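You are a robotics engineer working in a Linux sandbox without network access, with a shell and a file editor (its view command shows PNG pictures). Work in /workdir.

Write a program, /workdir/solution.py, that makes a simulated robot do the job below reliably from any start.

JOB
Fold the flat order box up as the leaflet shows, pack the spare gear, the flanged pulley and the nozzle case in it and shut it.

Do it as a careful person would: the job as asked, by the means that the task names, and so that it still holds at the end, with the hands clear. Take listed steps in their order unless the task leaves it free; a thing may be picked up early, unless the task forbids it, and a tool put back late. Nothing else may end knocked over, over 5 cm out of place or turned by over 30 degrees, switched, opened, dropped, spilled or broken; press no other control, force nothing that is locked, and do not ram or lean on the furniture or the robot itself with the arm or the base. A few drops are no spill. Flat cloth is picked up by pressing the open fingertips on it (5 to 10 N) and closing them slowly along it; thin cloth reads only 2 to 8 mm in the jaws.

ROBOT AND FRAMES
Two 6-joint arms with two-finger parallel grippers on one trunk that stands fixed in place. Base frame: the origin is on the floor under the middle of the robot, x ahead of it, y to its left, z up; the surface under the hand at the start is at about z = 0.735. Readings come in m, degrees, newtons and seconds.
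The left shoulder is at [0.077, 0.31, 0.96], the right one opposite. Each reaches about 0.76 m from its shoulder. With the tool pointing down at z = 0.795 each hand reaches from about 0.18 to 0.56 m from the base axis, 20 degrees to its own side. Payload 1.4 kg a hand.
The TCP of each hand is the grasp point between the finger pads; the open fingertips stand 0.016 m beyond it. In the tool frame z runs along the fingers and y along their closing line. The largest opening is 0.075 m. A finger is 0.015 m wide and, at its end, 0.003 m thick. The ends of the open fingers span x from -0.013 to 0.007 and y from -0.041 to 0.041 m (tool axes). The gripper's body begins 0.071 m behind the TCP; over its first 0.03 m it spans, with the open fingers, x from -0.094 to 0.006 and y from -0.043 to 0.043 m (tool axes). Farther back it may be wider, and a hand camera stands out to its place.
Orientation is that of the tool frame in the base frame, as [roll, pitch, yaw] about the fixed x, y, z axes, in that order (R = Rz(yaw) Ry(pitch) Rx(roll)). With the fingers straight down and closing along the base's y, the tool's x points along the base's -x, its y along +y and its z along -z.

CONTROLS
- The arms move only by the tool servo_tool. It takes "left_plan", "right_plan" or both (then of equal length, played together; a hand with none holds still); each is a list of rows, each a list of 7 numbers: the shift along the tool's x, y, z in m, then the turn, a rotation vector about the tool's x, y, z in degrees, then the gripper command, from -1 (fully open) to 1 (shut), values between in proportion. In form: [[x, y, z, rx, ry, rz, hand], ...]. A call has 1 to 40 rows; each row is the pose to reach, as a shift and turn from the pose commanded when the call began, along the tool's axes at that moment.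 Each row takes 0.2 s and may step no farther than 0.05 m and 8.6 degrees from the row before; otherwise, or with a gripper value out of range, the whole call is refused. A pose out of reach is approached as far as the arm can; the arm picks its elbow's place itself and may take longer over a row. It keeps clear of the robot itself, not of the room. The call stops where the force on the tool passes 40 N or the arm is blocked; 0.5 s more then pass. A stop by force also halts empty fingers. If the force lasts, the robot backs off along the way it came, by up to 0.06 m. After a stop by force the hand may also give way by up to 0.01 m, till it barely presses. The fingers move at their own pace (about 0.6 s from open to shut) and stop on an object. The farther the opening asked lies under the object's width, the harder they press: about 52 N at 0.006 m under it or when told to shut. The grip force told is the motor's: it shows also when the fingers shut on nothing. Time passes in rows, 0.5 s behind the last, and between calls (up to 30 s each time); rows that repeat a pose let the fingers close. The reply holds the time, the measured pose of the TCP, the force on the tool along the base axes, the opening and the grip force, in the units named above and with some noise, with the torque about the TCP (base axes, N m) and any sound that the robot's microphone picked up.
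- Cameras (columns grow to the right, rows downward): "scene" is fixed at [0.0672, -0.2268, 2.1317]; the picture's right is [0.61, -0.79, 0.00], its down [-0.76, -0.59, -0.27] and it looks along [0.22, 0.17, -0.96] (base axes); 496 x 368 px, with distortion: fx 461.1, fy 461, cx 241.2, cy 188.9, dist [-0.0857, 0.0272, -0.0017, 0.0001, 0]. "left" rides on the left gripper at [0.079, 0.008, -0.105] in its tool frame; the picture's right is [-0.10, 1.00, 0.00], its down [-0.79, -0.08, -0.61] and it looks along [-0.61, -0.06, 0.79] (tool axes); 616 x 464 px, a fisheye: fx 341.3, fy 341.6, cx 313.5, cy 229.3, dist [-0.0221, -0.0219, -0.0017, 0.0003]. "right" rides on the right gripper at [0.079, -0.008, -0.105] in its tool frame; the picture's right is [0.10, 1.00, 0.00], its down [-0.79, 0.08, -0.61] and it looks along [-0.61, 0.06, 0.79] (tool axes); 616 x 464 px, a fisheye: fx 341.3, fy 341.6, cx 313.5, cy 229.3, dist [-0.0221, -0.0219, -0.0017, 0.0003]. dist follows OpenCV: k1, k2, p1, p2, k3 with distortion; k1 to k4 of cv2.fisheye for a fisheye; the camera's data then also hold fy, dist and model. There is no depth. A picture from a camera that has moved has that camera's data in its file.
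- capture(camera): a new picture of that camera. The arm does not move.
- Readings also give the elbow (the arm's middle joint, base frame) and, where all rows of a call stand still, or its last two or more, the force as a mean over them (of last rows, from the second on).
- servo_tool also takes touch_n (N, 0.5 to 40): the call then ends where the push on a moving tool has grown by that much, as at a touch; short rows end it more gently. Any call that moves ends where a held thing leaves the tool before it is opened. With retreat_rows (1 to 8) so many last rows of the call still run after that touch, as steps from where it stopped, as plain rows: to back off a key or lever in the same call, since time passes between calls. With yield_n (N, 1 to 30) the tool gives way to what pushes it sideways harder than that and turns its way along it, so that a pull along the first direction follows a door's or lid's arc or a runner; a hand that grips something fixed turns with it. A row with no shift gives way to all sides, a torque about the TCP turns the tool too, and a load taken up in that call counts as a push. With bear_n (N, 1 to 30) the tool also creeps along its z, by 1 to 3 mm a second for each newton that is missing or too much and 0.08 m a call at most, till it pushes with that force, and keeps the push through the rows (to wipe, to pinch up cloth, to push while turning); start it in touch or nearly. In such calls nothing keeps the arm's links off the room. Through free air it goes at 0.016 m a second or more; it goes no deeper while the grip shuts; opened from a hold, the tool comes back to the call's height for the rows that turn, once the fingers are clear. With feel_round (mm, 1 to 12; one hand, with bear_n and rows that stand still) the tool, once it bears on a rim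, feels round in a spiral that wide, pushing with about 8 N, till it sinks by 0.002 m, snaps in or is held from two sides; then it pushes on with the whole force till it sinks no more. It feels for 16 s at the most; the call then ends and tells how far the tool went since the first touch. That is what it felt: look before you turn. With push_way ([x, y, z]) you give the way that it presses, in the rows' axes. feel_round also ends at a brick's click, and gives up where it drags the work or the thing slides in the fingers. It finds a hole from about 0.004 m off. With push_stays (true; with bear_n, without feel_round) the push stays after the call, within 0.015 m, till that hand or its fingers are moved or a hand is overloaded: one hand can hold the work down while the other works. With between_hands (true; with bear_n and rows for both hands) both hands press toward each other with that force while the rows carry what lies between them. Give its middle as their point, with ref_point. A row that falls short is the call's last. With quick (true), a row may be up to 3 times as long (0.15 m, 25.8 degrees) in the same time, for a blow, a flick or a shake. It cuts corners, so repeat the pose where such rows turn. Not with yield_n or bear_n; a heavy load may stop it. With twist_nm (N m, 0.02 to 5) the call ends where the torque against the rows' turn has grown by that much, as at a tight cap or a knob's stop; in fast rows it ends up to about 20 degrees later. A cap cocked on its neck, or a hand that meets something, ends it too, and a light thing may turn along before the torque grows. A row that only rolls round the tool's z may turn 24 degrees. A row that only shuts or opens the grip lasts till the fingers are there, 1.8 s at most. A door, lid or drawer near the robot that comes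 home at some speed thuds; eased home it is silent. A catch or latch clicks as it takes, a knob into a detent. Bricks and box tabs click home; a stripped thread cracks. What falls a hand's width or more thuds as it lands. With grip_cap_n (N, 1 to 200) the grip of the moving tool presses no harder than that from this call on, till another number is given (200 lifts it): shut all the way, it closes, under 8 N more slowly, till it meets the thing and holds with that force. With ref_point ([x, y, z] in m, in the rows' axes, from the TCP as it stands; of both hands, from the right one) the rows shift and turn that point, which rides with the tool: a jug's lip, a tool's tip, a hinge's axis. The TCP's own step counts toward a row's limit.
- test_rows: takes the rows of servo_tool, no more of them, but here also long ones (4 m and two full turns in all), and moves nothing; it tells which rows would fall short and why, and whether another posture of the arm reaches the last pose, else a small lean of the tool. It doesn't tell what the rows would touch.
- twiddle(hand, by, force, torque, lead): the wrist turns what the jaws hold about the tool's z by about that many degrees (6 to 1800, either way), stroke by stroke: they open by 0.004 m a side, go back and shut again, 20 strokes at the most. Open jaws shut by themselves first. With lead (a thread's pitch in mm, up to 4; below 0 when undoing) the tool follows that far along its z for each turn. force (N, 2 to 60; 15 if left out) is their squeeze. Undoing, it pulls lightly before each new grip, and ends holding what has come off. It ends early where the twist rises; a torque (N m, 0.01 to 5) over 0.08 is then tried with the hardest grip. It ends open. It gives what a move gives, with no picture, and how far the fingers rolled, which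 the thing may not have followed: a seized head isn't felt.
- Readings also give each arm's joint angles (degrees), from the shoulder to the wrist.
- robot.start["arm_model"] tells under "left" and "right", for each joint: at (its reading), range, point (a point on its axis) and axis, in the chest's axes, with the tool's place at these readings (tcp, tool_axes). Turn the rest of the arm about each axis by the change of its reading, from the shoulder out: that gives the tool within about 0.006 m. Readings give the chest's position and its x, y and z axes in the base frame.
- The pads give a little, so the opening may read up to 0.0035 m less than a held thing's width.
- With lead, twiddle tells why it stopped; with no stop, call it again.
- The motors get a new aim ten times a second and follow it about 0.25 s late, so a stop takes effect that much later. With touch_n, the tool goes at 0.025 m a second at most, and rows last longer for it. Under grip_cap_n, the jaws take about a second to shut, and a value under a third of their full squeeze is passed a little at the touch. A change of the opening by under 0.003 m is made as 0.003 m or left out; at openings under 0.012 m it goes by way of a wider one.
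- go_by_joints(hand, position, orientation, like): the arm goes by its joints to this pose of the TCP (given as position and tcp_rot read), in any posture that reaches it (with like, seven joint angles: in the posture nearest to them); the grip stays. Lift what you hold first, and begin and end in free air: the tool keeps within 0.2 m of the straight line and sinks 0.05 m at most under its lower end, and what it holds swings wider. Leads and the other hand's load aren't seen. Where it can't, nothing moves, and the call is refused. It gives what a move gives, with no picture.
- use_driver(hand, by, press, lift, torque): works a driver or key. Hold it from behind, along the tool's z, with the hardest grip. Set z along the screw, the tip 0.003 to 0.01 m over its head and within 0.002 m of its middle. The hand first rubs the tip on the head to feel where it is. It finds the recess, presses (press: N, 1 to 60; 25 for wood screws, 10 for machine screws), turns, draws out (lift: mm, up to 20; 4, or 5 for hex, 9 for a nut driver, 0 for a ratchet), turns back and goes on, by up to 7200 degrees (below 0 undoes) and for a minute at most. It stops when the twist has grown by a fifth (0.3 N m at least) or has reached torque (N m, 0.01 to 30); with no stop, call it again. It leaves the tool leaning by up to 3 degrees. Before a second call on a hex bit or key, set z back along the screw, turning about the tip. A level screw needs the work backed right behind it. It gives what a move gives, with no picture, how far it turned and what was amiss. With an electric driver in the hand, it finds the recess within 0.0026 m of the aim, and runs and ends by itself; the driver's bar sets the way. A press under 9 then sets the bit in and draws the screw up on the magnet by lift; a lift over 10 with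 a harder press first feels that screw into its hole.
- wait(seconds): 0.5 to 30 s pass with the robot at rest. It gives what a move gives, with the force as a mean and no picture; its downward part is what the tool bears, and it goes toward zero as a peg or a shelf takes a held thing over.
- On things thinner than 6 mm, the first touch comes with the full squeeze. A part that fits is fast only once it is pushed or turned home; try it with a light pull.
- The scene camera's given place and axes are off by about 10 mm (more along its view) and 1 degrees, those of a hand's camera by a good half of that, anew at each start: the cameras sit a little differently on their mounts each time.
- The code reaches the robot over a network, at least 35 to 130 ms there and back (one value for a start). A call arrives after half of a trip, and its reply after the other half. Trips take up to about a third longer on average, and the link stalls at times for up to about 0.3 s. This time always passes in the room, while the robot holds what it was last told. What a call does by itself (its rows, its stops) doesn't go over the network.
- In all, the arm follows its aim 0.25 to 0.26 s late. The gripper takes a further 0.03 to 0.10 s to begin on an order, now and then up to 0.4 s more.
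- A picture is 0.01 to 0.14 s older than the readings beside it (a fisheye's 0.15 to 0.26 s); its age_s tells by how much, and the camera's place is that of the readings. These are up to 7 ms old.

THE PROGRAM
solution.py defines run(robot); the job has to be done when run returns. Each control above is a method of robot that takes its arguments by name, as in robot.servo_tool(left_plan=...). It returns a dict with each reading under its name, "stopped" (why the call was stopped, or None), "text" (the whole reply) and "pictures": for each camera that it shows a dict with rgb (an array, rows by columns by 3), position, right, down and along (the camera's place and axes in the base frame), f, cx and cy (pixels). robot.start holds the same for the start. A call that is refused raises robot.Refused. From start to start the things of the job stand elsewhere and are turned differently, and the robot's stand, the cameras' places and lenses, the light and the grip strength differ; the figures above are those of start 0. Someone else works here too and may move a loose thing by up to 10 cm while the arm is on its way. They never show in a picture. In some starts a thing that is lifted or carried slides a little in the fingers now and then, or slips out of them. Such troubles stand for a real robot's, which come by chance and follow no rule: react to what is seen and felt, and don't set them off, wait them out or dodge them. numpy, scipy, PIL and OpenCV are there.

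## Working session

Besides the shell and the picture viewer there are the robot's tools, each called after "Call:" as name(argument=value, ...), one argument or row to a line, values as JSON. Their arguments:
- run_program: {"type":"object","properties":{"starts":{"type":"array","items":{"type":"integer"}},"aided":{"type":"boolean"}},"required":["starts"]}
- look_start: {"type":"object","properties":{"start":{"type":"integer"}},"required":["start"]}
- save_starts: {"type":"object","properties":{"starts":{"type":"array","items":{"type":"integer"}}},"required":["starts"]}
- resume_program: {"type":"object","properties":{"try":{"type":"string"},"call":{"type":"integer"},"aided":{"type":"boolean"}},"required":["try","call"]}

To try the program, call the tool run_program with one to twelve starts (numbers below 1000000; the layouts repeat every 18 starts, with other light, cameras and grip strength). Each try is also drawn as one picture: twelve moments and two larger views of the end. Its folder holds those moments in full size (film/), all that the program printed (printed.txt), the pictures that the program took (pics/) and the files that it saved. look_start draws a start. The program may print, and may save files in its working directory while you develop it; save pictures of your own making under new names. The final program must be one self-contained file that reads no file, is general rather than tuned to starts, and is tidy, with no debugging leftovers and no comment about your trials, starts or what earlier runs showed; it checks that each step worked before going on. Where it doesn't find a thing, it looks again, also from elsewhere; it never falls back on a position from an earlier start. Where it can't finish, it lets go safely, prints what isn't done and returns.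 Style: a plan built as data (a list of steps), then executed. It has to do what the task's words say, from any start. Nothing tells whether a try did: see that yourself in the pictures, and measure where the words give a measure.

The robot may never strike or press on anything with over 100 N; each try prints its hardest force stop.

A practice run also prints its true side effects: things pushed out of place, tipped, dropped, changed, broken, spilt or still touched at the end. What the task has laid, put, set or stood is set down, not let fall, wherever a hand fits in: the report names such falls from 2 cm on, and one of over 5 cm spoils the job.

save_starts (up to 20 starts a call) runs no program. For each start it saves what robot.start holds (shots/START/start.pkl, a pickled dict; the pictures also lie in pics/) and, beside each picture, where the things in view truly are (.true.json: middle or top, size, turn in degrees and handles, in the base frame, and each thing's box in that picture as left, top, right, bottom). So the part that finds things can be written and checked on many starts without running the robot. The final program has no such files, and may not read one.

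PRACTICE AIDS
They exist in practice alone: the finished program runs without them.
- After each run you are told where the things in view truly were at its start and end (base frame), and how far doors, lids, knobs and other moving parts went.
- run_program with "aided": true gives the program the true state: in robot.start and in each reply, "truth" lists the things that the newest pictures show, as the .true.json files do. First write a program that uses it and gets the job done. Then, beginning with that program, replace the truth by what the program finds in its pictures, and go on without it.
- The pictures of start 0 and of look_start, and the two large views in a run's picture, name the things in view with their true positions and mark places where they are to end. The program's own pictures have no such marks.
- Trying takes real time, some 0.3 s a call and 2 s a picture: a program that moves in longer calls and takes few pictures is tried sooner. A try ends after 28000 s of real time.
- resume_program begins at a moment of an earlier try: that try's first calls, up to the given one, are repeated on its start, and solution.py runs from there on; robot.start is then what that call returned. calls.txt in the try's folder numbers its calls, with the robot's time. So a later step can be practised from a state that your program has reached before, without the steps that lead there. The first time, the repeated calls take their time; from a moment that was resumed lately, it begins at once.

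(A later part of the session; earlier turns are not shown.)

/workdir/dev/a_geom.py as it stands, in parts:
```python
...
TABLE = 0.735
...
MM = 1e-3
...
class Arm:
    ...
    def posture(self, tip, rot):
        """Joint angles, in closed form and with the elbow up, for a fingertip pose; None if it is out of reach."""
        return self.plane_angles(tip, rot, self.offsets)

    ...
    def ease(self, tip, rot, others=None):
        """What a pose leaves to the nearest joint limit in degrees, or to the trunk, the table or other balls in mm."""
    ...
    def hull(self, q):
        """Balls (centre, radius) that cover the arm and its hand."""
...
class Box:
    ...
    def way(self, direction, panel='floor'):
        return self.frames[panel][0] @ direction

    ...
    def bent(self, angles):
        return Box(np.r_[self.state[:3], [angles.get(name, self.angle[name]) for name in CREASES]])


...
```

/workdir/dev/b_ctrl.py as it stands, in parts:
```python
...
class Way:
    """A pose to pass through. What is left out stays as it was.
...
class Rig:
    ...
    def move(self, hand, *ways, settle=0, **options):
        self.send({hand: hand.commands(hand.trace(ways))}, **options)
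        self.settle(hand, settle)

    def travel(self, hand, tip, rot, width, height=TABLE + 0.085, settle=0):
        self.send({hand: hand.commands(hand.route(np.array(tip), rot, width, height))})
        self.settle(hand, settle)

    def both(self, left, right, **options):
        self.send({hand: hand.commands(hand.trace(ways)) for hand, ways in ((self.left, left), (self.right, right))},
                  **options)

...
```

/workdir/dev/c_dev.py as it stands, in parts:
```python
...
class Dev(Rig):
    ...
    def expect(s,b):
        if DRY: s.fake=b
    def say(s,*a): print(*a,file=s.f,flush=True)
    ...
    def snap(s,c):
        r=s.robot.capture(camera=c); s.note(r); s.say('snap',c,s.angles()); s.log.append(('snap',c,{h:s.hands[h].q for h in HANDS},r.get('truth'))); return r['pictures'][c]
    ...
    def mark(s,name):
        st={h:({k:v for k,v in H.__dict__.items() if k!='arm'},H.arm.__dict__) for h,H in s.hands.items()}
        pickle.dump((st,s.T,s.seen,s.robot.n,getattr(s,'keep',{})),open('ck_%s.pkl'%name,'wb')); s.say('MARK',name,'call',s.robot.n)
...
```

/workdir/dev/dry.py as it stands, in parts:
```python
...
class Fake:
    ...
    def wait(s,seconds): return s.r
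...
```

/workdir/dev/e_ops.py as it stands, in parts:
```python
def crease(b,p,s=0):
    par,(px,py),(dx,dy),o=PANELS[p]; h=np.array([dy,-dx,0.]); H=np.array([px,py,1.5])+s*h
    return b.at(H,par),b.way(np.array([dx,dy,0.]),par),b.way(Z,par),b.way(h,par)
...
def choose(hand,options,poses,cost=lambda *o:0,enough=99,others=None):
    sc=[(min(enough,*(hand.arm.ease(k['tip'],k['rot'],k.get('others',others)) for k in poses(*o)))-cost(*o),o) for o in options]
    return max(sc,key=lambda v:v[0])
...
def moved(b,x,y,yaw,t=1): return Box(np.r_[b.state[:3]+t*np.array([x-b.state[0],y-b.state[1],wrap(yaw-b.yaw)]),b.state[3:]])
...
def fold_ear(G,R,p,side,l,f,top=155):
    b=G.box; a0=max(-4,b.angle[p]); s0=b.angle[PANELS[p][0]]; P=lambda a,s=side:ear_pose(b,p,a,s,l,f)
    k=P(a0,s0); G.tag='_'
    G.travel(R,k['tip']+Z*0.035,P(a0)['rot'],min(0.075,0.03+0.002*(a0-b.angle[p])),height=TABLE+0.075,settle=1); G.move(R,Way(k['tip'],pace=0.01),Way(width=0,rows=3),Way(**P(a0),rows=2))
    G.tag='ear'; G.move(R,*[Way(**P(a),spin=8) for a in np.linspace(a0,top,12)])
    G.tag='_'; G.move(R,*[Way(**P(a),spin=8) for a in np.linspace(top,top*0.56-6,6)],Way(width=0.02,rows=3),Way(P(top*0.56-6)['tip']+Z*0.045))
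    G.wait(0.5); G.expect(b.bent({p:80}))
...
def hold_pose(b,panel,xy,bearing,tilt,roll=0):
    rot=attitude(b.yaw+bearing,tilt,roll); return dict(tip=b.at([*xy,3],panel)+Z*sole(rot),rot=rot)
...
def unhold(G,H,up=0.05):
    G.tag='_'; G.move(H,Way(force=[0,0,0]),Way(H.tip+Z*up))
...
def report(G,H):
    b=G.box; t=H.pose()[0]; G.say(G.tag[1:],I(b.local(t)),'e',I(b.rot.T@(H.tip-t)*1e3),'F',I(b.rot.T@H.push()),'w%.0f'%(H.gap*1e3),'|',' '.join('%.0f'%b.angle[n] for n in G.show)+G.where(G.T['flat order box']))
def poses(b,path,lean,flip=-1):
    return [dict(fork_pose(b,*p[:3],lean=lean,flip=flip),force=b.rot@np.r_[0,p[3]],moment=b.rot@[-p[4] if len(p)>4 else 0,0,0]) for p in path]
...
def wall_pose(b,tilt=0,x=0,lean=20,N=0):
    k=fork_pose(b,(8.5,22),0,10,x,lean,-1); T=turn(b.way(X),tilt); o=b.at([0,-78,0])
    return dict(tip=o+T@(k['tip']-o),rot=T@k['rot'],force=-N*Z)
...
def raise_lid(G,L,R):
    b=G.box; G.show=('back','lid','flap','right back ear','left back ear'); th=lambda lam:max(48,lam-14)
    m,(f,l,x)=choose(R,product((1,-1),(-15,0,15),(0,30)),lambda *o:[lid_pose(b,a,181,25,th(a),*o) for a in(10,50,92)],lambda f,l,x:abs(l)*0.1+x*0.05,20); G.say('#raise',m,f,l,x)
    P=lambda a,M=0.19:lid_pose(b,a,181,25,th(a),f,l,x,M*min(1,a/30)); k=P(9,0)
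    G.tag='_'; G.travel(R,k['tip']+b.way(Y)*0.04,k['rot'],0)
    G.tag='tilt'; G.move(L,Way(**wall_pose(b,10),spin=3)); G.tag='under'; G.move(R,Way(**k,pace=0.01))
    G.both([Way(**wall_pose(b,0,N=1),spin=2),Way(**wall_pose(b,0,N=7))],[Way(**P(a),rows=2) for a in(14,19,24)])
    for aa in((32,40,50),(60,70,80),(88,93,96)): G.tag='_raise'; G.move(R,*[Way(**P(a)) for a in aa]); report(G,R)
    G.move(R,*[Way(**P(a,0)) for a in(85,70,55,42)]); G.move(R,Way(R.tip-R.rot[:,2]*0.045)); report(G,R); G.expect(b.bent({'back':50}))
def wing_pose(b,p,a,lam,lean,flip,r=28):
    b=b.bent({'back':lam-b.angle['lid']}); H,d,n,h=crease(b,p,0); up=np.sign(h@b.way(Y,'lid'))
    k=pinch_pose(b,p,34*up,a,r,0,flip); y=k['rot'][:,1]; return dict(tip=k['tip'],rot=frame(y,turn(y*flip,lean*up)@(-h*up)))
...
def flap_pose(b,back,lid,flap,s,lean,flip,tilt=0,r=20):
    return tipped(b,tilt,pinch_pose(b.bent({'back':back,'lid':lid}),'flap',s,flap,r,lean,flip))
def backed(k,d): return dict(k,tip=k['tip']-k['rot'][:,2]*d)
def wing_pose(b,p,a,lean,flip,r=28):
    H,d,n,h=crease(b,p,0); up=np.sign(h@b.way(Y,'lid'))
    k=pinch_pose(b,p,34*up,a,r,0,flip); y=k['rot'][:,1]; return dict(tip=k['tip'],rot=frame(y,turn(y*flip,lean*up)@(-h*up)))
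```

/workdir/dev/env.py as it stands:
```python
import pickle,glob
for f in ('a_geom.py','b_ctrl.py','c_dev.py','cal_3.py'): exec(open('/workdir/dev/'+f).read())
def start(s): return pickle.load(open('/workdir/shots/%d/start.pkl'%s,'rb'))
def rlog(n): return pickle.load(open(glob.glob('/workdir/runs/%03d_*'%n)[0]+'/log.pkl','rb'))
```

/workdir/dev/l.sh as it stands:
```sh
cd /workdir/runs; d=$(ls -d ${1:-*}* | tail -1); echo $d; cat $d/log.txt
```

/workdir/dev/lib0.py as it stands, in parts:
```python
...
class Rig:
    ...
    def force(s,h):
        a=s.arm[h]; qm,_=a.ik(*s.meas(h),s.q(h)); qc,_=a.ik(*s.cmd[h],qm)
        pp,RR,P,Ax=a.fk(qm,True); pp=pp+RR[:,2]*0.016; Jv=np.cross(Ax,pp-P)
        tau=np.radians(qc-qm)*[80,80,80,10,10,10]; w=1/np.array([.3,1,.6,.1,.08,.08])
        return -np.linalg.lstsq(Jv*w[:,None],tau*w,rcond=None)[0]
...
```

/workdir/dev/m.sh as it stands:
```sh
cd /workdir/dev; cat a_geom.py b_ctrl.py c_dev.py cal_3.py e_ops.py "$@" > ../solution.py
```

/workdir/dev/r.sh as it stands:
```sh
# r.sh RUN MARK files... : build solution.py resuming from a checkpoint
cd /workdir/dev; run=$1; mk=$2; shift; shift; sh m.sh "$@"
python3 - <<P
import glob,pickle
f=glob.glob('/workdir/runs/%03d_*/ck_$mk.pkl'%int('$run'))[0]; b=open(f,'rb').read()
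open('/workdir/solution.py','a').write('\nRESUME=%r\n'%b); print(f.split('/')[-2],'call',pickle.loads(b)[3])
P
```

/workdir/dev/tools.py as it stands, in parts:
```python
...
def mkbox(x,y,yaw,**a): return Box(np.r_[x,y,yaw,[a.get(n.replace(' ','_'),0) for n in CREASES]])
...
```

```bash
cd /workdir && cat > dev/s1.py <<'E'
exec(open('/workdir/dev/tools.py').read())
L,R=ARMS['left'],ARMS['right']
def best(A,opts,poses,O=None):
    r=max((round(min(A.ease(k['tip'],k['rot'],k.get('others',O)) for k in poses(*o))),o) for o in opts)
    return r
for x,y,yaw in [(400,-158,193),(400,-130,225),(380,-110,235),(370,-100,250),(370,-110,270),(420,-130,150),(430,-130,135),(440,-130,120),(440,-110,110),(420,-100,135)]:
    b=mkbox(x,y,yaw,right_side=90,left_side=90,front=90,top=90,inner=90,right_front_ear=90,left_front_ear=90,right_back_ear=80,left_back_ear=80)
    w=best(L,product((20,35),(0,)),lambda l,xx:[wall_pose(b,0,xx,l)]); k=wall_pose(b,0,0,w[1][0]); q=L.posture(k['tip'],k['rot']); O=L.hull(q) if q is not None else None
    c=b.bent({'back':45,'lid':40})
    ww=[best(R,product((0,15),(1,-1),(-25,0,20)),lambda l,f,e:[backed(wing_pose(c,p,0,l,f),0.04),wing_pose(c,p,0,l,f),wing_pose(c,p,95,l,f)]+[wing_pose(b.bent({'back':45+e/2,'lid':40+e/2}),p,a,l,f) for a in(120,158)],O) for p in('right wing','left wing')]
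    f=best(R,product((-40,0,40),(-30,-15,0,15,30),(1,-1),(0,15)),lambda s,l,f,e:[backed(flap_pose(b,45,40,0,s,l,f),0.04),flap_pose(b,10+e,15,120,s,l,f),flap_pose(b,40,25,68,s,l,f),backed(flap_pose(b,40,25,68,s,l,f),0.04)],O)
    print((x,y,yaw),'wall',w,'wings',ww,'flap',f)
E
python3 dev/s1.py
```

```text
(400, -158, 193) wall (51, (35, 0)) wings [(2, (0, 1, -25)), (-52, (0, -1, 20))] flap (20, (-40, -30, 1, 0))
(400, -130, 225) wall (17, (20, 0)) wings [(5, (0, 1, 0)), (-99, (15, 1, 20))] flap (15, (40, -30, 1, 0))
(380, -110, 235) wall (5, (20, 0)) wings [(11, (0, 1, 0)), (-99, (15, 1, 20))] flap (19, (40, -30, 1, 0))
(370, -100, 250) wall (-13, (20, 0)) wings [(8, (0, 1, 0)), (-99, (15, 1, 20))] flap (13, (40, -30, 1, 0))
(370, -110, 270) wall (-35, (20, 0)) wings [(-2, (0, 1, 0)), (-99, (15, 1, 20))] flap (4, (0, -30, -1, 15))
(420, -130, 150) wall (62, (35, 0)) wings [(8, (0, -1, 0)), (2, (0, 1, 0))] flap (3, (-40, -30, 1, 0))
(430, -130, 135) wall (53, (35, 0)) wings [(19, (0, -1, 0)), (20, (0, 1, 0))] flap (-12, (-40, -30, 1, 0))
(440, -130, 120) wall (38, (35, 0)) wings [(7, (0, -1, 0)), (26, (0, 1, 0))] flap (-22, (-40, -15, -1, 0))
(440, -110, 110) wall (34, (35, 0)) wings [(-17, (0, -1, 0)), (28, (0, 1, 0))] flap (-18, (40, 30, 1, 15))
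(420, -100, 135) wall (64, (35, 0)) wings [(18, (0, -1, 0)), (23, (0, 1, 0))] flap (-16, (0, -30, -1, 15))
```

```bash
cd /workdir && cat >> dev/e_ops.py <<'E'
LSHOW=('back','lid','flap','right wing','left wing','right back ear','left back ear')
def take_wall(G,L,lean=30):
    k=wall_pose(G.box,lean=lean); G.tag='_'; G.travel(L,backed(k,0.045)['tip'],k['rot'],0.04,settle=1); G.tag='wall'; G.move(L,Way(**k,pace=0.01),Way(width=0,rows=4))
def turn_tray(G,L,end,lean=30):
    b=G.box; G.tag='turn'; G.move(L,*[Way(**wall_pose(moved(b,*end,t),lean=lean,N=0.5),spin=5) for t in np.linspace(0,1,6)],Way(**wall_pose(moved(b,*end),lean=lean,N=4))); G.expect(moved(b,*end))
def raise_lid(G,L,R,T=28):
    b=G.box; G.show=LSHOW; O=L.arm.hull(L.q); path=[(92,0,0),(45,75,0),(45,42,0)]
    m,o=choose(R,product((0,25,50),(-45,-30,-15,0),(1,-1)),lambda *o:[backed(flap_pose(b,0,0,15,*o,tilt=T),0.04)]+[flap_pose(b,*a,*o) for a in path],lambda s,l,f:abs(l)*0.1,20,O); G.say('#raise',m,o)
    P=lambda *a,**k:flap_pose(b,*a,*o,**k); k=P(0,0,12,tilt=T-2); G.tag='_'
    G.travel(R,backed(k,0.045)['tip'],k['rot'],0.07); G.tag='tilt'; G.move(L,Way(**wall_pose(b,T,lean=30),spin=4),settle=1); G.snap('right')
    G.tag='pinch'; G.move(R,Way(k['tip'],pace=0.01),Way(width=0,rows=4))
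    G.tag='down'; G.both([Way(**wall_pose(b,T*(1-t),lean=30,N=5*t*t)) for t in np.linspace(0,1,8)],[Way(**P(45*t,0,12*(1-t),tilt=(T-2)*(1-t)),spin=9,pace=0.04) for t in np.linspace(0,1,8)])
    a=(45,0,0)
    for c in path:
        G.tag='_raise'; G.move(R,*[Way(**P(*np.add(a,np.subtract(c,a)*t))) for t in np.linspace(0,1,6)[1:]]); report(G,R); a=c
    G.move(R,Way(width=0.04,rows=3)); G.move(R,Way(R.tip+Z*0.05)); G.wait(0.5); G.expect(b.bent({'back':45,'lid':40}))
def fold_wing(G,R,p,top=158):
    b=G.box; a0=b.angle[p]; G.show=LSHOW; O=G.left.arm.hull(G.left.q)
    m,o=choose(R,product((0,8,15),(1,-1)),lambda *o:[backed(wing_pose(b,p,a0,*o),0.06)]+[wing_pose(b,p,a,*o) for a in(a0,80,top)],lambda l,f:-l*0.2,15,O); G.say('#wing',m,o)
    P=lambda a:wing_pose(b,p,a,*o); k=P(a0); G.tag='_'
    G.travel(R,backed(k,0.04)['tip'],k['rot'],0.06,height=TABLE+0.24,settle=1); G.tag='_pinch'; G.move(R,Way(k['tip'],pace=0.01),Way(width=0,rows=4)); report(G,R)
    G.tag='_wing'; G.move(R,*[Way(**P(a),spin=8) for a in np.linspace(a0,top,13)]); report(G,R)
    G.move(R,*[Way(**P(a),spin=8) for a in np.linspace(top,93,6)],Way(width=0.015,rows=3)); G.move(R,Way(R.tip+Z*0.045)); report(G,R); G.expect(b.bent({p:90}))
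def fold_flap(G,R,top=122):
    b=G.box; a0=np.array([b.angle[n] for n in('back','lid','flap')]); G.show=LSHOW; O=G.left.arm.hull(G.left.q); path=[(15,12,top),(40,30,68)]
    m,o=choose(R,product((-40,0,40),(-30,-15,0,15,30),(1,-1)),lambda *o:[backed(flap_pose(b,*a,*o),d) for a in(a0,*path) for d in(0,0.04)],lambda s,l,f:abs(l)*0.1+abs(s)*0.05,15,O); G.say('#flap',m,o)
    P=lambda a:flap_pose(b,*a,*o); k=P(a0); G.tag='_'
    G.travel(R,backed(k,0.04)['tip'],k['rot'],0.06,height=TABLE+0.26,settle=1); G.tag='_pinch'; G.move(R,Way(k['tip'],pace=0.01),Way(width=0,rows=4)); report(G,R)
    for c in path:
        G.tag='_flap'; G.move(R,*[Way(**P(a0+(c-a0)*t)) for t in np.linspace(0,1,8)[1:]]); report(G,R); a0=np.array(c)
    G.move(R,Way(width=0.03,rows=3)); G.move(R,Way(R.tip-R.rot[:,2]*0.04)); report(G,R); G.expect(b.bent({'flap':68,'back':42,'lid':32}))
E
cat > dev/p9.py <<'E'
def prog(G,L,R):
    G.wait(0.5); G.expect(G.box); take_wall(G,L); raise_lid(G,L,R); G.mark('j'); turn_tray(G,L,(428,-125,135)); G.wait(0.5)
    fold_wing(G,R,'right wing'); fold_wing(G,R,'left wing'); G.mark('k'); turn_tray(G,L,(400,-140,193)); G.wait(0.5); fold_flap(G,R); G.mark('l'); G.snap('right')
E
sh dev/r.sh 58 i p9.py && python3 dev/dry.py
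```

```text
058_start3 call 198
dry run: calls 3
#raise -45.437224368941536 (50, -30, 1)
TROUBLE the right hand cannot reach [ 0.4 -0.4  0.9] [-45.  46.  66.  95.  37. -52.]
```

```bash
cd /workdir && sed -i 's/path=\[(92,0,0),(45,75,0),(45,42,0)\]/path=[(92,0,0),(35,72,-8),(42,42,0)]/; s/def raise_lid(G,L,R,T=28)/def raise_lid(G,L,R,T=32)/' dev/e_ops.py && sh dev/r.sh 58 i p9.py && python3 dev/dry.py
```

```text
058_start3 call 198
call 11 apart 21
dry run: calls 34
#raise 15.5 (50, -45, 1)
#wing 15.0 (0, -1)
#wing 15.0 (0, 1)
#flap -0.11433896353014905 (40, -30, 1)
```

Call:
resume_program(
  try="058_start3",
  call=198,
  aided=true,
)

```text
start 3: the program ran to its end; ended at 496 s after 20 calls; force stops 0; side effects: order box front is still touched; order box inner is still touched; picture: runs/059_start3/film.png
truly, at the start (base frame, m): flat order box middle [0.489, -0.182, 0.736], turned 177.0 degrees; spare gear middle [0.403, 0.12, 0.754], turned -78.0 degrees; flat order box inside top [0.489, -0.184, 0.738], turned 177.0 degrees; flanged pulley middle [0.484, 0.138, 0.754], turned -78.0 degrees; nozzle case middle [0.565, 0.156, 0.754], turned -74.0 degrees; flat order box right side middle [0.373, -0.176, 0.736], turned to 0.0 degrees (shut 90.0, open 0.0); flat order box right front ear middle [0.379, -0.074, 0.736], turned to -0.0 degrees (shut 90.0, open 0.0); flat order box right back ear middle [0.368, -0.276, 0.736], turned to 0.0 degrees (shut 90.0, open 0.0); flat order box front wall middle [0.494, -0.082, 0.736], turned to -0.0 degrees (shut 90.0, open 0.0); flat order box wall top middle [0.496, -0.054, 0.736], turned to -0.0 degrees (shut 90.0, open 0.0); flat order box inner wall middle [0.497, -0.028, 0.736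], turned to 0.0 degrees (shut 90.0, open 0.0); flat order box back wall middle [0.483, -0.283, 0.736], turned to -0.0 degrees (shut 90.0, open 0.0); flat order box right lid wing middle [0.373, -0.376, 0.736], turned to 0.0 degrees (shut 90.0, open 0.0); flat order box lid middle [0.478, -0.378, 0.736], turned to 0.0 degrees (shut 90.0, open 0.0); flat order box left side middle [0.604, -0.189, 0.736], turned to 0.0 degrees (shut 90.0, open 0.0); flat order box left front ear middle [0.61, -0.087, 0.736], turned to -0.0 degrees (shut 90.0, open 0.0)
truly, at the end (base frame, m): flat order box middle [0.426, -0.124, 0.736], turned 135.0 degrees; spare gear middle [0.403, 0.12, 0.754], turned -78.0 degrees; flat order box inside top [0.425, -0.126, 0.738], turned 135.0 degrees; flanged pulley middle [0.484, 0.138, 0.754], turned -78.0 degrees; nozzle case middle [0.565, 0.156, 0.754], turned -74.0 degrees; flat order box inner wall middle [0.476, -0.075, 0.761], turned to 91.3 degrees (shut 90.0, open 0.0); flat order box front wall middle [0.48, -0.07, 0.761], turned to 89.5 degrees (shut 90.0, open 0.0); flat order box wall top middle [0.478, -0.073, 0.785], turned to 89.3 degrees (shut 90.0, open 0.0); flat order box right front ear middle [0.434, -0.028, 0.761], turned to 89.6 degrees (shut 90.0, open 0.0); flat order box right lid wing middle [0.221, -0.178, 0.785], turned to 0.0 degrees (shut 90.0, open 0.0); flat order box right side middle [0.361, -0.059, 0.761], turned to 89.3 degrees (shut 90.0, open 0.0); flat order box left side middle [0.49, -0.19, 0.761], turned to 89.2 degrees (shut 90.0, open 0.0); flat order box right back ear middle [0.325, -0.132, 0.761], turned to 80.2 degrees (shut 90.0, open 0.0); flat order box lid middle [0.297, -0.251, 0.783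], turned to 35.9 degrees (shut 90.0, open 0.0); flat order box lid flap middle [0.246, -0.301, 0.84], turned to 0.8 degrees (shut 90.0, open 0.0); flat order box left back ear middle [0.415, -0.226, 0.761], turned to 77.5 degrees (shut 90.0, open 0.0)
truly, parts that move: flat order box right side turns from 90 (shut) to 0 (open) degrees: 0 at the start, 0 to 89.4 on the way, 89.3 at the end; flat order box right front ear turns from 90 (shut) to 0 (open) degrees: -0 at the start, -0 to 90 on the way, 89.6 at the end; flat order box right back ear turns from 90 (shut) to 0 (open) degrees: 0 at the start, 0 to 80.3 on the way, 80.2 at the end; flat order box front wall turns from 90 (shut) to 0 (open) degrees: -0 at the start, -0 to 90.5 on the way, 89.5 at the end; flat order box wall top turns from 90 (shut) to 0 (open) degrees: -0 at the start, -0 to 92 on the way, 89.3 at the end; flat order box inner wall turns from 90 (shut) to 0 (open) degrees: 0 at the start, 0 to 99.1 on the way, 91.3 at the end; flat order box back wall turns from 90 (shut) to 0 (open) degrees: -0 at the start, -0.5 to 2.6 on the way, 2.6 at the end; flat order box right lid wing turns from 90 (shut) to 0 (open) degrees: 0 at the start, 0 to 0 on the way, 0 at the end
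```

```bash
sh /workdir/dev/l.sh
```

```text
059_start3
wait rs=89 rfe=90 rbe=80 fw=89 wt=90 iw=89 ls=90 lfe=90 @400,-158,737 193 t0
wall l 0,-74,22 e 1,-2,0 F -0.1,-0.1,-0.5 w9 rs=89 rfe=90 rbe=80 fw=90 wt=90 iw=90 ls=90 lfe=90 @401,-160,737 193 t0
#raise 15.5 (50, -45, 1)
tilt l 0,-71,21 e 0,-1,1 F 0.7,-0.9,2.0 w9 rs=89 rfe=90 rbe=80 fw=90 wt=90 iw=90 ls=90 lfe=90 @398,-147,776 193 t31
snap right rs=89 rfe=90 rbe=80 fw=90 wt=90 iw=90 ls=90 lbe=77
pinch r 48,247,188 e 2,1,-1 F 0.4,0.1,0.3 w2 rs=89 rfe=90 rbe=80 fw=90 wt=90 iw=90 ls=90 lbe=77 lf=12
down l 1,-73,22 e -1,0,0 F 0.5,-0.7,-3.1 w9 rs=89 rfe=90 rbe=80 fw=90 wt=91 iw=89 l=31 ls=89 lbe=78 lf=-2 @401,-160,740 193 t2
down r 48,230,144 e 2,-5,6 F 0.9,-0.6,1.1 w2 rs=89 rfe=90 rbe=80 fw=90 wt=91 iw=89 l=31 ls=89 lbe=78 lf=-2
raise 45,71,203 e -2,-15,8 F 4,-4,5 w2 | -0 81 -12 0 0 80 79 @398,-175,749 192 t8
raise 47,74,184 e -2,-7,0 F -2,-1,-2 w2 | -0 86 -6 0 0 80 80 @399,-165,742 192 t3
raise 47,129,190 e -1,-3,5 F 4,-1,5 w2 | -0 69 -3 0 0 80 78 @400,-164,741 192 t3
wait rs=89 rfe=90 rbe=80 fw=90 wt=89 iw=91 bw=3 ls=89 lbe=78 @400,-164,739 192 t2
MARK j call 213
turn l 0,-73,22 e -1,-1,0 F 0.0,-0.0,-4.1 w9 rs=89 rfe=90 rbe=80 fw=90 wt=89 iw=91 bw=3 ls=89 lbe=78 @426,-124,737 134 t0
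wait rs=89 rfe=90 rbe=80 fw=90 wt=89 iw=91 bw=3 ls=89 lbe=78
#wing 7.764368285372636 (0, -1)
   !! ["right hand out of reach, approached as far as the arm can: row 4 (row 4: the arm would meet the robot's body; short by 0.006 m and 0.0 degrees)"]
TROUBLE a move was stopped: it fell short
snap scene rs=89 rfe=90 rbe=80 fw=90 wt=89 iw=91 l=36 ls=89 lbe=78 @426,-124,736 135 t0
```

```bash
cd /workdir && sed -i "s/np.linspace(top,top\*0.56-6,6)\],Way(width=0.02,rows=3),Way(P(top\*0.56-6)\['tip'\]+Z\*0.045))/np.linspace(top,96,6)],Way(width=0.02,rows=3),Way(P(96)['tip']+Z*0.045))/" dev/e_ops.py && grep -n "linspace(top,96" dev/e_ops.py | wc -l && cat > dev/p9.py <<'E'
def prog(G,L,R):
    G.wait(0.5); G.expect(G.box); take_wall(G,L); fold_ear(G,R,'right back ear',90,0,1,160); fold_ear(G,R,'left back ear',90,-5,1,156); G.mark('i2'); raise_lid(G,L,R); G.mark('j'); turn_tray(G,L,(428,-125,135)); G.snap('scene')
    fold_wing(G,R,'right wing'); fold_wing(G,R,'left wing'); G.mark('k'); turn_tray(G,L,(400,-140,193)); G.wait(0.5); fold_flap(G,R); G.mark('l'); G.snap('right')
E
sh dev/r.sh 58 i p9.py && python3 dev/dry.py
```

```text
1
058_start3 call 198
call 7 apart -60
call 8 apart -62
call 9 apart 10
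call 12 apart -39
call 13 apart -36
call 14 apart 12
call 21 apart 21
dry run: calls 44
#raise 15.5 (50, -45, 1)
#wing 15.0 (0, -1)
#wing 15.0 (0, 1)
#flap -0.11433896353014905 (40, -30, 1)
```

```bash
cd /workdir && cat >> dev/e_ops.py <<'E'
def hold_top(G,H,xy,bearing,tilt,roll=0,N=9,z=0.048):
    k=hold_pose(G.box,'floor',xy,bearing,tilt,roll); t=k['tip']+Z*z; G.tag='_'
    G.travel(H,t+Z*0.012,k['rot'],0,settle=1); G.tag='hold'; G.move(H,Way(t,pace=0.004),Way(force=[0,0,-N]))
E
cat > dev/p9.py <<'E'
def prog(G,L,R):
    G.wait(0.5); G.expect(G.box); hold_top(G,L,(0,-71),90,50,0,N=12); fold_ear(G,R,'right back ear',90,0,1,160); fold_ear(G,R,'left back ear',90,-5,1,156); unhold(G,L); G.travel(R,np.array([0.4,-0.4,0.9]),R.rot,0.05); G.mark('i2'); take_wall(G,L); raise_lid(G,L,R); G.mark('j'); turn_tray(G,L,(428,-125,135)); G.snap('scene')
    fold_wing(G,R,'right wing'); fold_wing(G,R,'left wing'); G.mark('k'); turn_tray(G,L,(400,-140,193)); G.wait(0.5); fold_flap(G,R); G.mark('l'); G.snap('right')
E
sh dev/r.sh 58 i p9.py && python3 dev/dry.py
```

```text
058_start3 call 198
call 26 apart 21
dry run: calls 49
#raise 15.5 (50, -45, 1)
#wing 15.0 (0, -1)
#wing 15.0 (0, 1)
#flap -0.11433895583436104 (40, -30, 1)
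```

Call:
resume_program(
  try="058_start3",
  call=198,
  aided=true,
)

```text
start 3: the program ran to its end; ended at 535 s after 38 calls; force stops 0; side effects: order box front is still touched; order box inner is still touched; picture: runs/060_start3/film.png
truly, at the start (base frame, m): flat order box middle [0.489, -0.182, 0.736], turned 177.0 degrees; spare gear middle [0.403, 0.12, 0.754], turned -78.0 degrees; flat order box inside top [0.489, -0.184, 0.738], turned 177.0 degrees; flanged pulley middle [0.484, 0.138, 0.754], turned -78.0 degrees; nozzle case middle [0.565, 0.156, 0.754], turned -74.0 degrees; flat order box right side middle [0.373, -0.176, 0.736], turned to 0.0 degrees (shut 90.0, open 0.0); flat order box right front ear middle [0.379, -0.074, 0.736], turned to -0.0 degrees (shut 90.0, open 0.0); flat order box right back ear middle [0.368, -0.276, 0.736], turned to 0.0 degrees (shut 90.0, open 0.0); flat order box front wall middle [0.494, -0.082, 0.736], turned to -0.0 degrees (shut 90.0, open 0.0); flat order box wall top middle [0.496, -0.054, 0.736], turned to -0.0 degrees (shut 90.0, open 0.0); flat order box inner wall middle [0.497, -0.028, 0.736], turned to 0.0 degrees (shut 90.0, open 0.0); flat order box back wall middle [0.483, -0.283, 0.736], turned to -0.0 degrees (shut 90.0, open 0.0); flat order box right lid wing middle [0.373, -0.376, 0.736], turned to 0.0 degrees (shut 90.0, open 0.0); flat order box lid middle [0.478, -0.378, 0.736], turned to 0.0 degrees (shut 90.0, open 0.0); flat order box left side middle [0.604, -0.189, 0.736], turned to 0.0 degrees (shut 90.0, open 0.0); flat order box left front ear middle [0.61, -0.087, 0.736], turned to -0.0 degrees (shut 90.0, open 0.0)
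truly, at the end (base frame, m): flat order box middle [0.428, -0.126, 0.737], turned 135.0 degrees; spare gear middle [0.403, 0.12, 0.754], turned -78.0 degrees; flat order box inside top [0.427, -0.127, 0.738], turned 135.0 degrees; flanged pulley middle [0.484, 0.138, 0.754], turned -78.0 degrees; nozzle case middle [0.565, 0.156, 0.754], turned -74.0 degrees; flat order box inner wall middle [0.477, -0.076, 0.761], turned to 89.5 degrees (shut 90.0, open 0.0); flat order box front wall middle [0.482, -0.071, 0.761], turned to 89.5 degrees (shut 90.0, open 0.0); flat order box wall top middle [0.48, -0.074, 0.785], turned to 91.1 degrees (shut 90.0, open 0.0); flat order box right front ear middle [0.435, -0.03, 0.761], turned to 89.6 degrees (shut 90.0, open 0.0); flat order box right lid wing middle [0.24, -0.165, 0.823], turned to 0.0 degrees (shut 90.0, open 0.0); flat order box left front ear middle [0.524, -0.118, 0.761], turned to 89.6 degrees (shut 90.0, open 0.0); flat order box right side middle [0.363, -0.061, 0.761], turned to 89.5 degrees (shut 90.0, open 0.0); flat order box lid flap middle [0.28, -0.275, 0.895], turned to 1.1 degrees (shut 90.0, open 0.0); flat order box left side middle [0.493, -0.191, 0.761], turned to 89.4 degrees (shut 90.0, open 0.0); flat order box lid middle [0.316, -0.238, 0.82], turned to 24.6 degrees (shut 90.0, open 0.0); flat order box right back ear middle [0.329, -0.133, 0.761], turned to 85.4 degrees (shut 90.0, open 0.0)
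truly, parts that move: flat order box right side turns from 90 (shut) to 0 (open) degrees: 0 at the start, 0 to 90.2 on the way, 89.5 at the end; flat order box right front ear turns from 90 (shut) to 0 (open) degrees: -0 at the start, -0 to 89.8 on the way, 89.6 at the end; flat order box right back ear turns from 90 (shut) to 0 (open) degrees: 0 at the start, 0 to 158.9 on the way, 85.4 at the end; flat order box front wall turns from 90 (shut) to 0 (open) degrees: -0 at the start, -0 to 90.5 on the way, 89.5 at the end; flat order box wall top turns from 90 (shut) to 0 (open) degrees: -0 at the start, -0 to 91.4 on the way, 91.1 at the end; flat order box inner wall turns from 90 (shut) to 0 (open) degrees: 0 at the start, 0 to 89.8 on the way, 89.5 at the end; flat order box back wall turns from 90 (shut) to 0 (open) degrees: -0 at the start, -2.5 to 81.4 on the way, 30.8 at the end; flat order box right lid wing turns from 90 (shut) to 0 (open) degrees: 0 at the start, 0 to 0 on the way, 0 at the end
```

```bash
sh /workdir/dev/l.sh | sed 's/rs=[0-9]* rfe=[0-9]* //; s/fw=[0-9]* wt=[0-9]* iw=[0-9]* //'
```

```text
060_start3
wait rbe=80 ls=90 lbe=77 @400,-158,737 193 t0
hold l 0,-70,59 e 0,-1,-5 F -0.4,0.5,-12.5 w0 rbe=80 ls=90 lbe=77
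ear r 75,32,32 e 1,-1,0 F -0.2,-0.4,-1.1 w2 rbe=159 ls=90 lbe=77 @400,-158,736 193 t0
wait rbe=86 ls=90 lbe=77 @400,-158,737 193 t0
ear r -71,32,31 e -2,1,1 F -0.2,0.0,-1.2 w2 rbe=86 ls=90 lbe=154
wait rbe=86 ls=90 lbe=83
MARK i2 call 215
wall l 1,-73,21 e -1,-1,1 F -0.5,0.3,-1.6 w9 rbe=85 ls=90 lbe=83 @401,-159,737 193 t0
#raise 15.5 (50, -45, 1)
tilt l 1,-72,21 e -1,-1,1 F 0.7,-1.3,2.3 w9 rbe=85 ls=90 lbe=83 @398,-147,776 193 t32
tilt l 1,-72,20 e 0,0,1 F 0.9,-1.8,2.8 w9 rbe=85 ls=90 lbe=83 @399,-146,777 193 t32
snap right rs=90 rbe=85 bw=-1 ls=90 lbe=83
pinch r 50,246,188 e 1,1,-1 F -0.2,0.2,-0.0 w2 rs=90 rbe=85 bw=-2 ls=90 lbe=83 lf=12
down l 1,-72,22 e -1,1,0 F 0.4,-0.4,-3.3 w9 rs=90 rbe=85 bw=30 l=14 ls=89 lbe=84 @401,-157,738 193 t1
down r 49,231,146 e 1,-4,4 F 0.4,-0.7,0.5 w2 rs=90 rbe=85 bw=30 l=14 ls=89 lbe=84
raise 50,75,213 e 0,-4,-2 F -2,-1,-2 w2 | 81 11 -0 0 0 89 89
raise 50,76,192 e 2,-3,-8 F -7,0,-8 w2 | 43 60 -2 0 0 86 86 @402,-157,736 193 t0
raise 50,131,196 e 2,0,-1 F 3,0,2 w2 | 44 40 1 0 0 86 86 @403,-157,737 193 t0
wait rs=90 rbe=86 bw=31 l=25 ls=89 lbe=84 lf=1
MARK j call 230
turn l 2,-73,22 e -1,0,0 F -0.3,-0.1,-4.7 w9 rs=90 rbe=85 bw=31 l=25 ls=89 lbe=84 lf=1 @428,-126,737 135 t0
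snap scene rs=90 rbe=85 bw=31 l=25 ls=89 lbe=84 lf=1
#wing -4.532208961575024 (0, -1)
   !! ["right hand out of reach, approached as far as the arm can: row 2 (row 2: the arm would meet the robot's body; short by 0.004 m and 0.0 degrees)"]
TROUBLE a move was stopped: it fell short
snap scene rs=90 rbe=85 bw=31 l=25 ls=89 lbe=84 lf=1
```

```bash
cd /workdir && python3 - <<'E'
s=open('dev/e_ops.py').read()
s=s.replace("path=[(92,0,0),(35,72,-8),(42,42,0)]","path=[(92,8,0),(20,88,-12),(45,42,0)]")
s=s.replace("""    for c in path:
        G.tag='_raise'; G.move(R,*[Way(**P(*np.add(a,np.subtract(c,a)*t))) for t in np.linspace(0,1,6)[1:]]); report(G,R); a=c""","""    for c,F in zip(path,((0,-1.5,2),(0,-1,-7),(0,0,0))):
        G.tag='_raise'; F0=R.force[:3]; G.move(R,*[Way(**P(*np.add(a,np.subtract(c,a)*t)),force=F0+(b.rot@F-F0)*t) for t in np.linspace(0,1,6)[1:]]); report(G,R); a=c""")
open('dev/e_ops.py','w').write(s)
E
cat > dev/p9.py <<'E'
def prog(G,L,R):
    G.wait(0.5); G.expect(G.box); take_wall(G,L); raise_lid(G,L,R); G.mark('j'); turn_tray(G,L,(440,-125,135)); G.snap('scene')
    fold_wing(G,R,'right wing'); fold_wing(G,R,'left wing'); G.mark('k'); turn_tray(G,L,(400,-140,193)); G.wait(0.5); fold_flap(G,R); G.mark('l'); G.snap('right')
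E
sh dev/r.sh 60 i2 p9.py && python3 dev/dry.py
cat > dev/l2.sh <<'E'
sh /workdir/dev/l.sh $1 | sed -E 's/ (rs|ls|rfe|lfe|fw|wt|iw)=(88|89|90|91)//g'
E
```

```text
060_start3 call 215
call 10 apart 10
dry run: calls 34
#raise 1.8054730987615564 (50, -45, 1)
#wing 15.0 (0, -1)
#wing 15.0 (0, 1)
#flap -0.11437133991386172 (40, -30, 1)
```

```bash
cd /workdir && sed -i "s/path=\[(92,8,0),(20,88,-12),(45,42,0)\]/path=[(92,4,-6),(20,86,-16),(45,42,0)]/" dev/e_ops.py && sh dev/r.sh 60 i2 p9.py && python3 dev/dry.py
```

```text
060_start3 call 215
dry run: calls 34
#raise 15.5 (50, -45, 1)
#wing 15.0 (0, -1)
#wing 15.0 (0, 1)
#flap -0.11437133991386172 (40, -30, 1)
```

Call:
resume_program(
  try="060_start3",
  call=215,
  aided=true,
)

```text
start 3: the program ran to its end; ended at 570 s after 31 calls; force stops 0; side effects: order box front is still touched; order box inner is still touched; picture: runs/061_start3/film.png
truly, at the start (base frame, m): flat order box middle [0.489, -0.182, 0.736], turned 177.0 degrees; spare gear middle [0.403, 0.12, 0.754], turned -78.0 degrees; flat order box inside top [0.489, -0.184, 0.738], turned 177.0 degrees; flanged pulley middle [0.484, 0.138, 0.754], turned -78.0 degrees; nozzle case middle [0.565, 0.156, 0.754], turned -74.0 degrees; flat order box right side middle [0.373, -0.176, 0.736], turned to 0.0 degrees (shut 90.0, open 0.0); flat order box right front ear middle [0.379, -0.074, 0.736], turned to -0.0 degrees (shut 90.0, open 0.0); flat order box right back ear middle [0.368, -0.276, 0.736], turned to 0.0 degrees (shut 90.0, open 0.0); flat order box front wall middle [0.494, -0.082, 0.736], turned to -0.0 degrees (shut 90.0, open 0.0); flat order box wall top middle [0.496, -0.054, 0.736], turned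 to -0.0 degrees (shut 90.0, open 0.0); flat order box inner wall middle [0.497, -0.028, 0.736], turned to 0.0 degrees (shut 90.0, open 0.0); flat order box back wall middle [0.483, -0.283, 0.736], turned to -0.0 degrees (shut 90.0, open 0.0); flat order box right lid wing middle [0.373, -0.376, 0.736], turned to 0.0 degrees (shut 90.0, open 0.0); flat order box lid middle [0.478, -0.378, 0.736], turned to 0.0 degrees (shut 90.0, open 0.0); flat order box left side middle [0.604, -0.189, 0.736], turned to 0.0 degrees (shut 90.0, open 0.0); flat order box left front ear middle [0.61, -0.087, 0.736], turned to -0.0 degrees (shut 90.0, open 0.0)
truly, at the end (base frame, m): flat order box middle [0.402, -0.137, 0.736], turned -167.0 degrees; spare gear middle [0.403, 0.12, 0.754], turned -78.0 degrees; flat order box inside top [0.403, -0.138, 0.738], turned -167.0 degrees; flanged pulley middle [0.484, 0.138, 0.754], turned -78.0 degrees; nozzle case middle [0.565, 0.156, 0.754], turned -74.0 degrees; flat order box inner wall middle [0.387, -0.068, 0.761], turned to 89.3 degrees (shut 90.0, open 0.0); flat order box front wall middle [0.386, -0.062, 0.761], turned to 89.5 degrees (shut 90.0, open 0.0); flat order box wall top middle [0.386, -0.065, 0.784], turned to 91.2 degrees (shut 90.0, open 0.0); flat order box lid flap middle [0.439, -0.296, 0.92], turned to -0.5 degrees (shut 90.0, open 0.0); flat order box right front ear middle [0.325, -0.079, 0.761], turned to 89.6 degrees (shut 90.0, open 0.0); flat order box lid middle [0.433, -0.27, 0.834], turned to 36.1 degrees (shut 90.0, open 0.0); flat order box right side middle [0.313, -0.157, 0.761], turned to 89.5 degrees (shut 90.0, open 0.0); flat order box right lid wing middle [0.341, -0.274, 0.842], turned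 to 78.8 degrees (shut 90.0, open 0.0); flat order box left side middle [0.492, -0.116, 0.761], turned to 89.3 degrees (shut 90.0, open 0.0); flat order box left lid wing middle [0.517, -0.234, 0.842], turned to 78.7 degrees (shut 90.0, open 0.0); flat order box right back ear middle [0.356, -0.224, 0.761], turned to 85.4 degrees (shut 90.0, open 0.0)
truly, parts that move: flat order box right side turns from 90 (shut) to 0 (open) degrees: 0 at the start, 0 to 90.2 on the way, 89.5 at the end; flat order box right front ear turns from 90 (shut) to 0 (open) degrees: -0 at the start, -0 to 89.8 on the way, 89.6 at the end; flat order box right back ear turns from 90 (shut) to 0 (open) degrees: 0 at the start, 0 to 158.9 on the way, 85.4 at the end; flat order box front wall turns from 90 (shut) to 0 (open) degrees: -0 at the start, -0 to 90.5 on the way, 89.5 at the end; flat order box wall top turns from 90 (shut) to 0 (open) degrees: -0 at the start, -0 to 91.2 on the way, 91.2 at the end; flat order box inner wall turns from 90 (shut) to 0 (open) degrees: 0 at the start, 0 to 90.1 on the way, 89.3 at the end; flat order box back wall turns from 90 (shut) to 0 (open) degrees: -0 at the start, -1.8 to 86.2 on the way, 37.3 at the end; flat order box right lid wing turns from 90 (shut) to 0 (open) degrees: 0 at the start, -0.1 to 151.6 on the way, 78.8 at the end
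```

```bash
sh /workdir/dev/l2.sh
```

```text
061_start3
wait rbe=85 lbe=83 @400,-158,737 193 t0
wall l 0,-73,22 e 0,-1,0 F -0.2,0.1,-0.7 w9 rbe=85 lbe=83 @400,-159,737 193 t0
#raise 15.5 (50, -45, 1)
tilt l 1,-72,21 e 0,-1,0 F 0.7,-1.0,1.9 w9 rbe=85 lbe=83 @398,-147,776 193 t32
tilt l 1,-72,21 e 0,-1,0 F 0.8,-1.3,2.4 w9 rbe=85 lbe=83 @398,-147,777 193 t32
snap right rbe=85 bw=-1 lbe=83
pinch r 50,244,188 e 1,3,-2 F 0.3,0.4,-0.0 w2 rbe=85 bw=-2 lbe=83 lf=11
down l 2,-73,23 e -1,-1,-1 F 0.4,-0.6,-3.5 w9 rbe=85 bw=29 l=15 lbe=84 @401,-160,739 193 t2
down r 50,229,146 e 1,-6,4 F -0.2,-1.3,-0.1 w2 rbe=85 bw=29 l=15 lbe=84
raise 51,60,213 e 0,0,-3 F -3,-2,-1 w2 | 86 10 -7 0 0 89 89 @401,-159,739 193 t2
raise 48,84,175 e 4,-1,0 F 1,-1,-7 w2 | 19 88 -15 0 0 86 83 @402,-158,736 193 t0
raise 50,119,194 e 1,0,3 F 4,0,4 w2 | 42 47 -1 0 0 86 85 @401,-158,737 193 t0
wait rbe=86 bw=37 l=41 lbe=85
MARK j call 231
turn l 1,-74,23 e -2,-1,-1 F 0.1,-0.1,-3.9 w9 rbe=85 bw=37 l=40 lbe=85 @438,-126,737 135 t0
snap scene rbe=85 bw=37 l=40 lbe=85
#wing 16.6 (8, -1)
pinch 115,137,129 e 0,0,3 F 0,0,0 w2 | 37 41 -1 -0 0 85 85
wing 58,125,134 e -1,2,1 F -1,0,4 w2 | 38 37 -16 152 0 85 85 @436,-126,737 134 t0
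wing 84,113,183 e -1,-2,1 F 0,0,2 w15 | 37 38 -3 79 0 85 85 @437,-126,737 134 t0
#wing 16.6 (8, 1)
pinch -114,142,130 e -1,1,1 F 0,0,-1 w2 | 37 38 -3 79 -0 85 85
wing -65,135,133 e 4,-3,1 F 0,-1,2 w2 | 35 37 -16 79 150 85 85 @436,-126,737 134 t0
wing -86,117,183 e 0,-2,1 F 0,0,1 w15 | 37 36 -0 79 79 85 85
MARK k call 243
turn l 2,-72,23 e 0,1,-1 F 0.4,-0.0,-3.4 w9 rbe=85 rlw=79 l=36 lbe=85 llw=79 @402,-137,736 193 t0
wait rbe=85 rlw=79 l=36 lbe=85 llw=79
#flap -6.073848947950239 (0, 0, 1)
TROUBLE the right hand cannot reach [ 0.4 -0.3  1. ] [ -7.  42.  46.  95.  73. -16.]
snap scene rbe=85 rlw=79 l=36 lbe=85 llw=79
```

```bash
cd /workdir && cat >> dev/e_ops.py <<'E'
def nip_pose(b,p,px,pn,rho,w,lean=0):
    H,d,n,h=crease(b,p,0); up=b.way(Y,'lid'); r=np.radians(rho); c=d*np.sin(r)+n*np.cos(r); t=d*np.cos(r)-n*np.sin(r); l=np.radians(lean)
    z=-up*np.cos(l)-t*np.sin(l); x=-t*np.cos(l)+up*np.sin(l)
    return dict(tip=H+(up*35+d*px+n*pn-c*w/2+t*5.5)*MM,rot=np.array([x,np.cross(z,x),z]).T,width=w*MM)
NIP=[(20,31,10,46),(4,31,10,40),(-4,30,10,33),(-12,25,0,27),(-17,17,-4,19),(-20,8,0,10),(-20,3,0,0)]
def nip_wing(G,R,p):
    b=G.box; G.show=LSHOW; P=[nip_pose(b,p,*k) for k in NIP]; G.say('#nip',[round(R.arm.ease(k['tip'],k['rot'])) for k in P]); k=P[0]; G.tag='_'
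    G.travel(R,backed(k,0.04)['tip'],k['rot'],k['width'],height=TABLE+0.22,settle=1); G.move(R,Way(k['tip'],pace=0.01))
    for k in P[1:]: G.tag='_nip'; G.move(R,Way(**k,pace=0.006,rows=2)); report(G,R)
    G.move(R,*[Way(**k,pace=0.008,rows=2) for k in P[-2::-1]]); G.move(R,Way(R.tip+Z*0.045)); report(G,R); G.expect(b.bent({p:95}))
E
cat > dev/p9.py <<'E'
def prog(G,L,R):
    G.wait(0.5); G.expect(G.box); turn_tray(G,L,(440,-125,130)); G.snap('scene'); nip_wing(G,R,'left wing'); nip_wing(G,R,'right wing'); G.mark('k2'); turn_tray(G,L,(390,-130,190)); G.wait(0.5); G.snap('scene')
E
sh dev/r.sh 61 k p9.py && python3 dev/dry.py
```

```text
061_start3 call 243
call 25 apart 20
dry run: calls 25
#nip [46, 47, 47, 47, 47, 48, 48]
#nip [29, 25, 23, 32, 35, 30, 30]
```

Call:
resume_program(
  try="061_start3",
  call=243,
  aided=true,
)

```text
start 3: the program ran to its end; ended at 614 s after 27 calls; force stops 0; side effects: order box front is still touched; order box inner is still touched; picture: runs/062_start3/film.png
truly, at the start (base frame, m): flat order box middle [0.489, -0.182, 0.736], turned 177.0 degrees; spare gear middle [0.403, 0.12, 0.754], turned -78.0 degrees; flat order box inside top [0.489, -0.184, 0.738], turned 177.0 degrees; flanged pulley middle [0.484, 0.138, 0.754], turned -78.0 degrees; nozzle case middle [0.565, 0.156, 0.754], turned -74.0 degrees; flat order box right side middle [0.373, -0.176, 0.736], turned to 0.0 degrees (shut 90.0, open 0.0); flat order box right front ear middle [0.379, -0.074, 0.736], turned to -0.0 degrees (shut 90.0, open 0.0); flat order box right back ear middle [0.368, -0.276, 0.736], turned to 0.0 degrees (shut 90.0, open 0.0); flat order box front wall middle [0.494, -0.082, 0.736], turned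 to -0.0 degrees (shut 90.0, open 0.0); flat order box wall top middle [0.496, -0.054, 0.736], turned to -0.0 degrees (shut 90.0, open 0.0); flat order box inner wall middle [0.497, -0.028, 0.736], turned to 0.0 degrees (shut 90.0, open 0.0); flat order box back wall middle [0.483, -0.283, 0.736], turned to -0.0 degrees (shut 90.0, open 0.0); flat order box right lid wing middle [0.373, -0.376, 0.736], turned to 0.0 degrees (shut 90.0, open 0.0); flat order box lid middle [0.478, -0.378, 0.736], turned to 0.0 degrees (shut 90.0, open 0.0); flat order box left side middle [0.604, -0.189, 0.736], turned to 0.0 degrees (shut 90.0, open 0.0); flat order box left front ear middle [0.61, -0.087, 0.736], turned to -0.0 degrees (shut 90.0, open 0.0)
truly, at the end (base frame, m): flat order box middle [0.394, -0.129, 0.737], turned -173.0 degrees; flat order box inside top [0.394, -0.13, 0.738], turned -173.0 degrees; flanged pulley middle [0.484, 0.138, 0.754], turned -78.0 degrees; nozzle case middle [0.565, 0.156, 0.754], turned -74.0 degrees; flat order box inner wall middle [0.386, -0.059, 0.761], turned to 89.3 degrees (shut 90.0, open 0.0); flat order box front wall middle [0.385, -0.052, 0.761], turned to 89.5 degrees (shut 90.0, open 0.0); flat order box wall top middle [0.385, -0.056, 0.784], turned to 91.3 degrees (shut 90.0, open 0.0); flat order box right front ear middle [0.323, -0.063, 0.761], turned to 89.6 degrees (shut 90.0, open 0.0); flat order box right side middle [0.302, -0.139, 0.761], turned to 89.4 degrees (shut 90.0, open 0.0); flat order box left side middle [0.485, -0.118, 0.761], turned to 89.3 degrees (shut 90.0, open 0.0); flat order box right back ear middle [0.338, -0.211, 0.761], turned to 85.4 degrees (shut 90.0, open 0.0); flat order box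 left back ear middle [0.467, -0.196, 0.761], turned to 84.6 degrees (shut 90.0, open 0.0); flat order box back wall middle [0.405, -0.224, 0.751], turned to 35.6 degrees (shut 90.0, open 0.0); flat order box right lid wing middle [0.317, -0.254, 0.841], turned to 78.9 degrees (shut 90.0, open 0.0); flat order box lid middle [0.409, -0.261, 0.834], turned to 40.6 degrees (shut 90.0, open 0.0); order board middle [0.479, 0.137, 0.74], turned -78.0 degrees
truly, parts that move: flat order box right side turns from 90 (shut) to 0 (open) degrees: 0 at the start, 0 to 89.5 on the way, 89.4 at the end; flat order box right front ear turns from 90 (shut) to 0 (open) degrees: -0 at the start, -0 to 90 on the way, 89.6 at the end; flat order box right back ear turns from 90 (shut) to 0 (open) degrees: 0 at the start, 0 to 89.3 on the way, 85.4 at the end; flat order box front wall turns from 90 (shut) to 0 (open) degrees: -0 at the start, -0 to 90.5 on the way, 89.5 at the end; flat order box wall top turns from 90 (shut) to 0 (open) degrees: -0 at the start, -0 to 91.3 on the way, 91.3 at the end; flat order box inner wall turns from 90 (shut) to 0 (open) degrees: 0 at the start, 0 to 90.1 on the way, 89.3 at the end; flat order box back wall turns from 90 (shut) to 0 (open) degrees: -0 at the start, -0.2 to 86.2 on the way, 35.6 at the end; flat order box right lid wing turns from 90 (shut) to 0 (open) degrees: 0 at the start, -0.1 to 151.6 on the way, 78.9 at the end
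```

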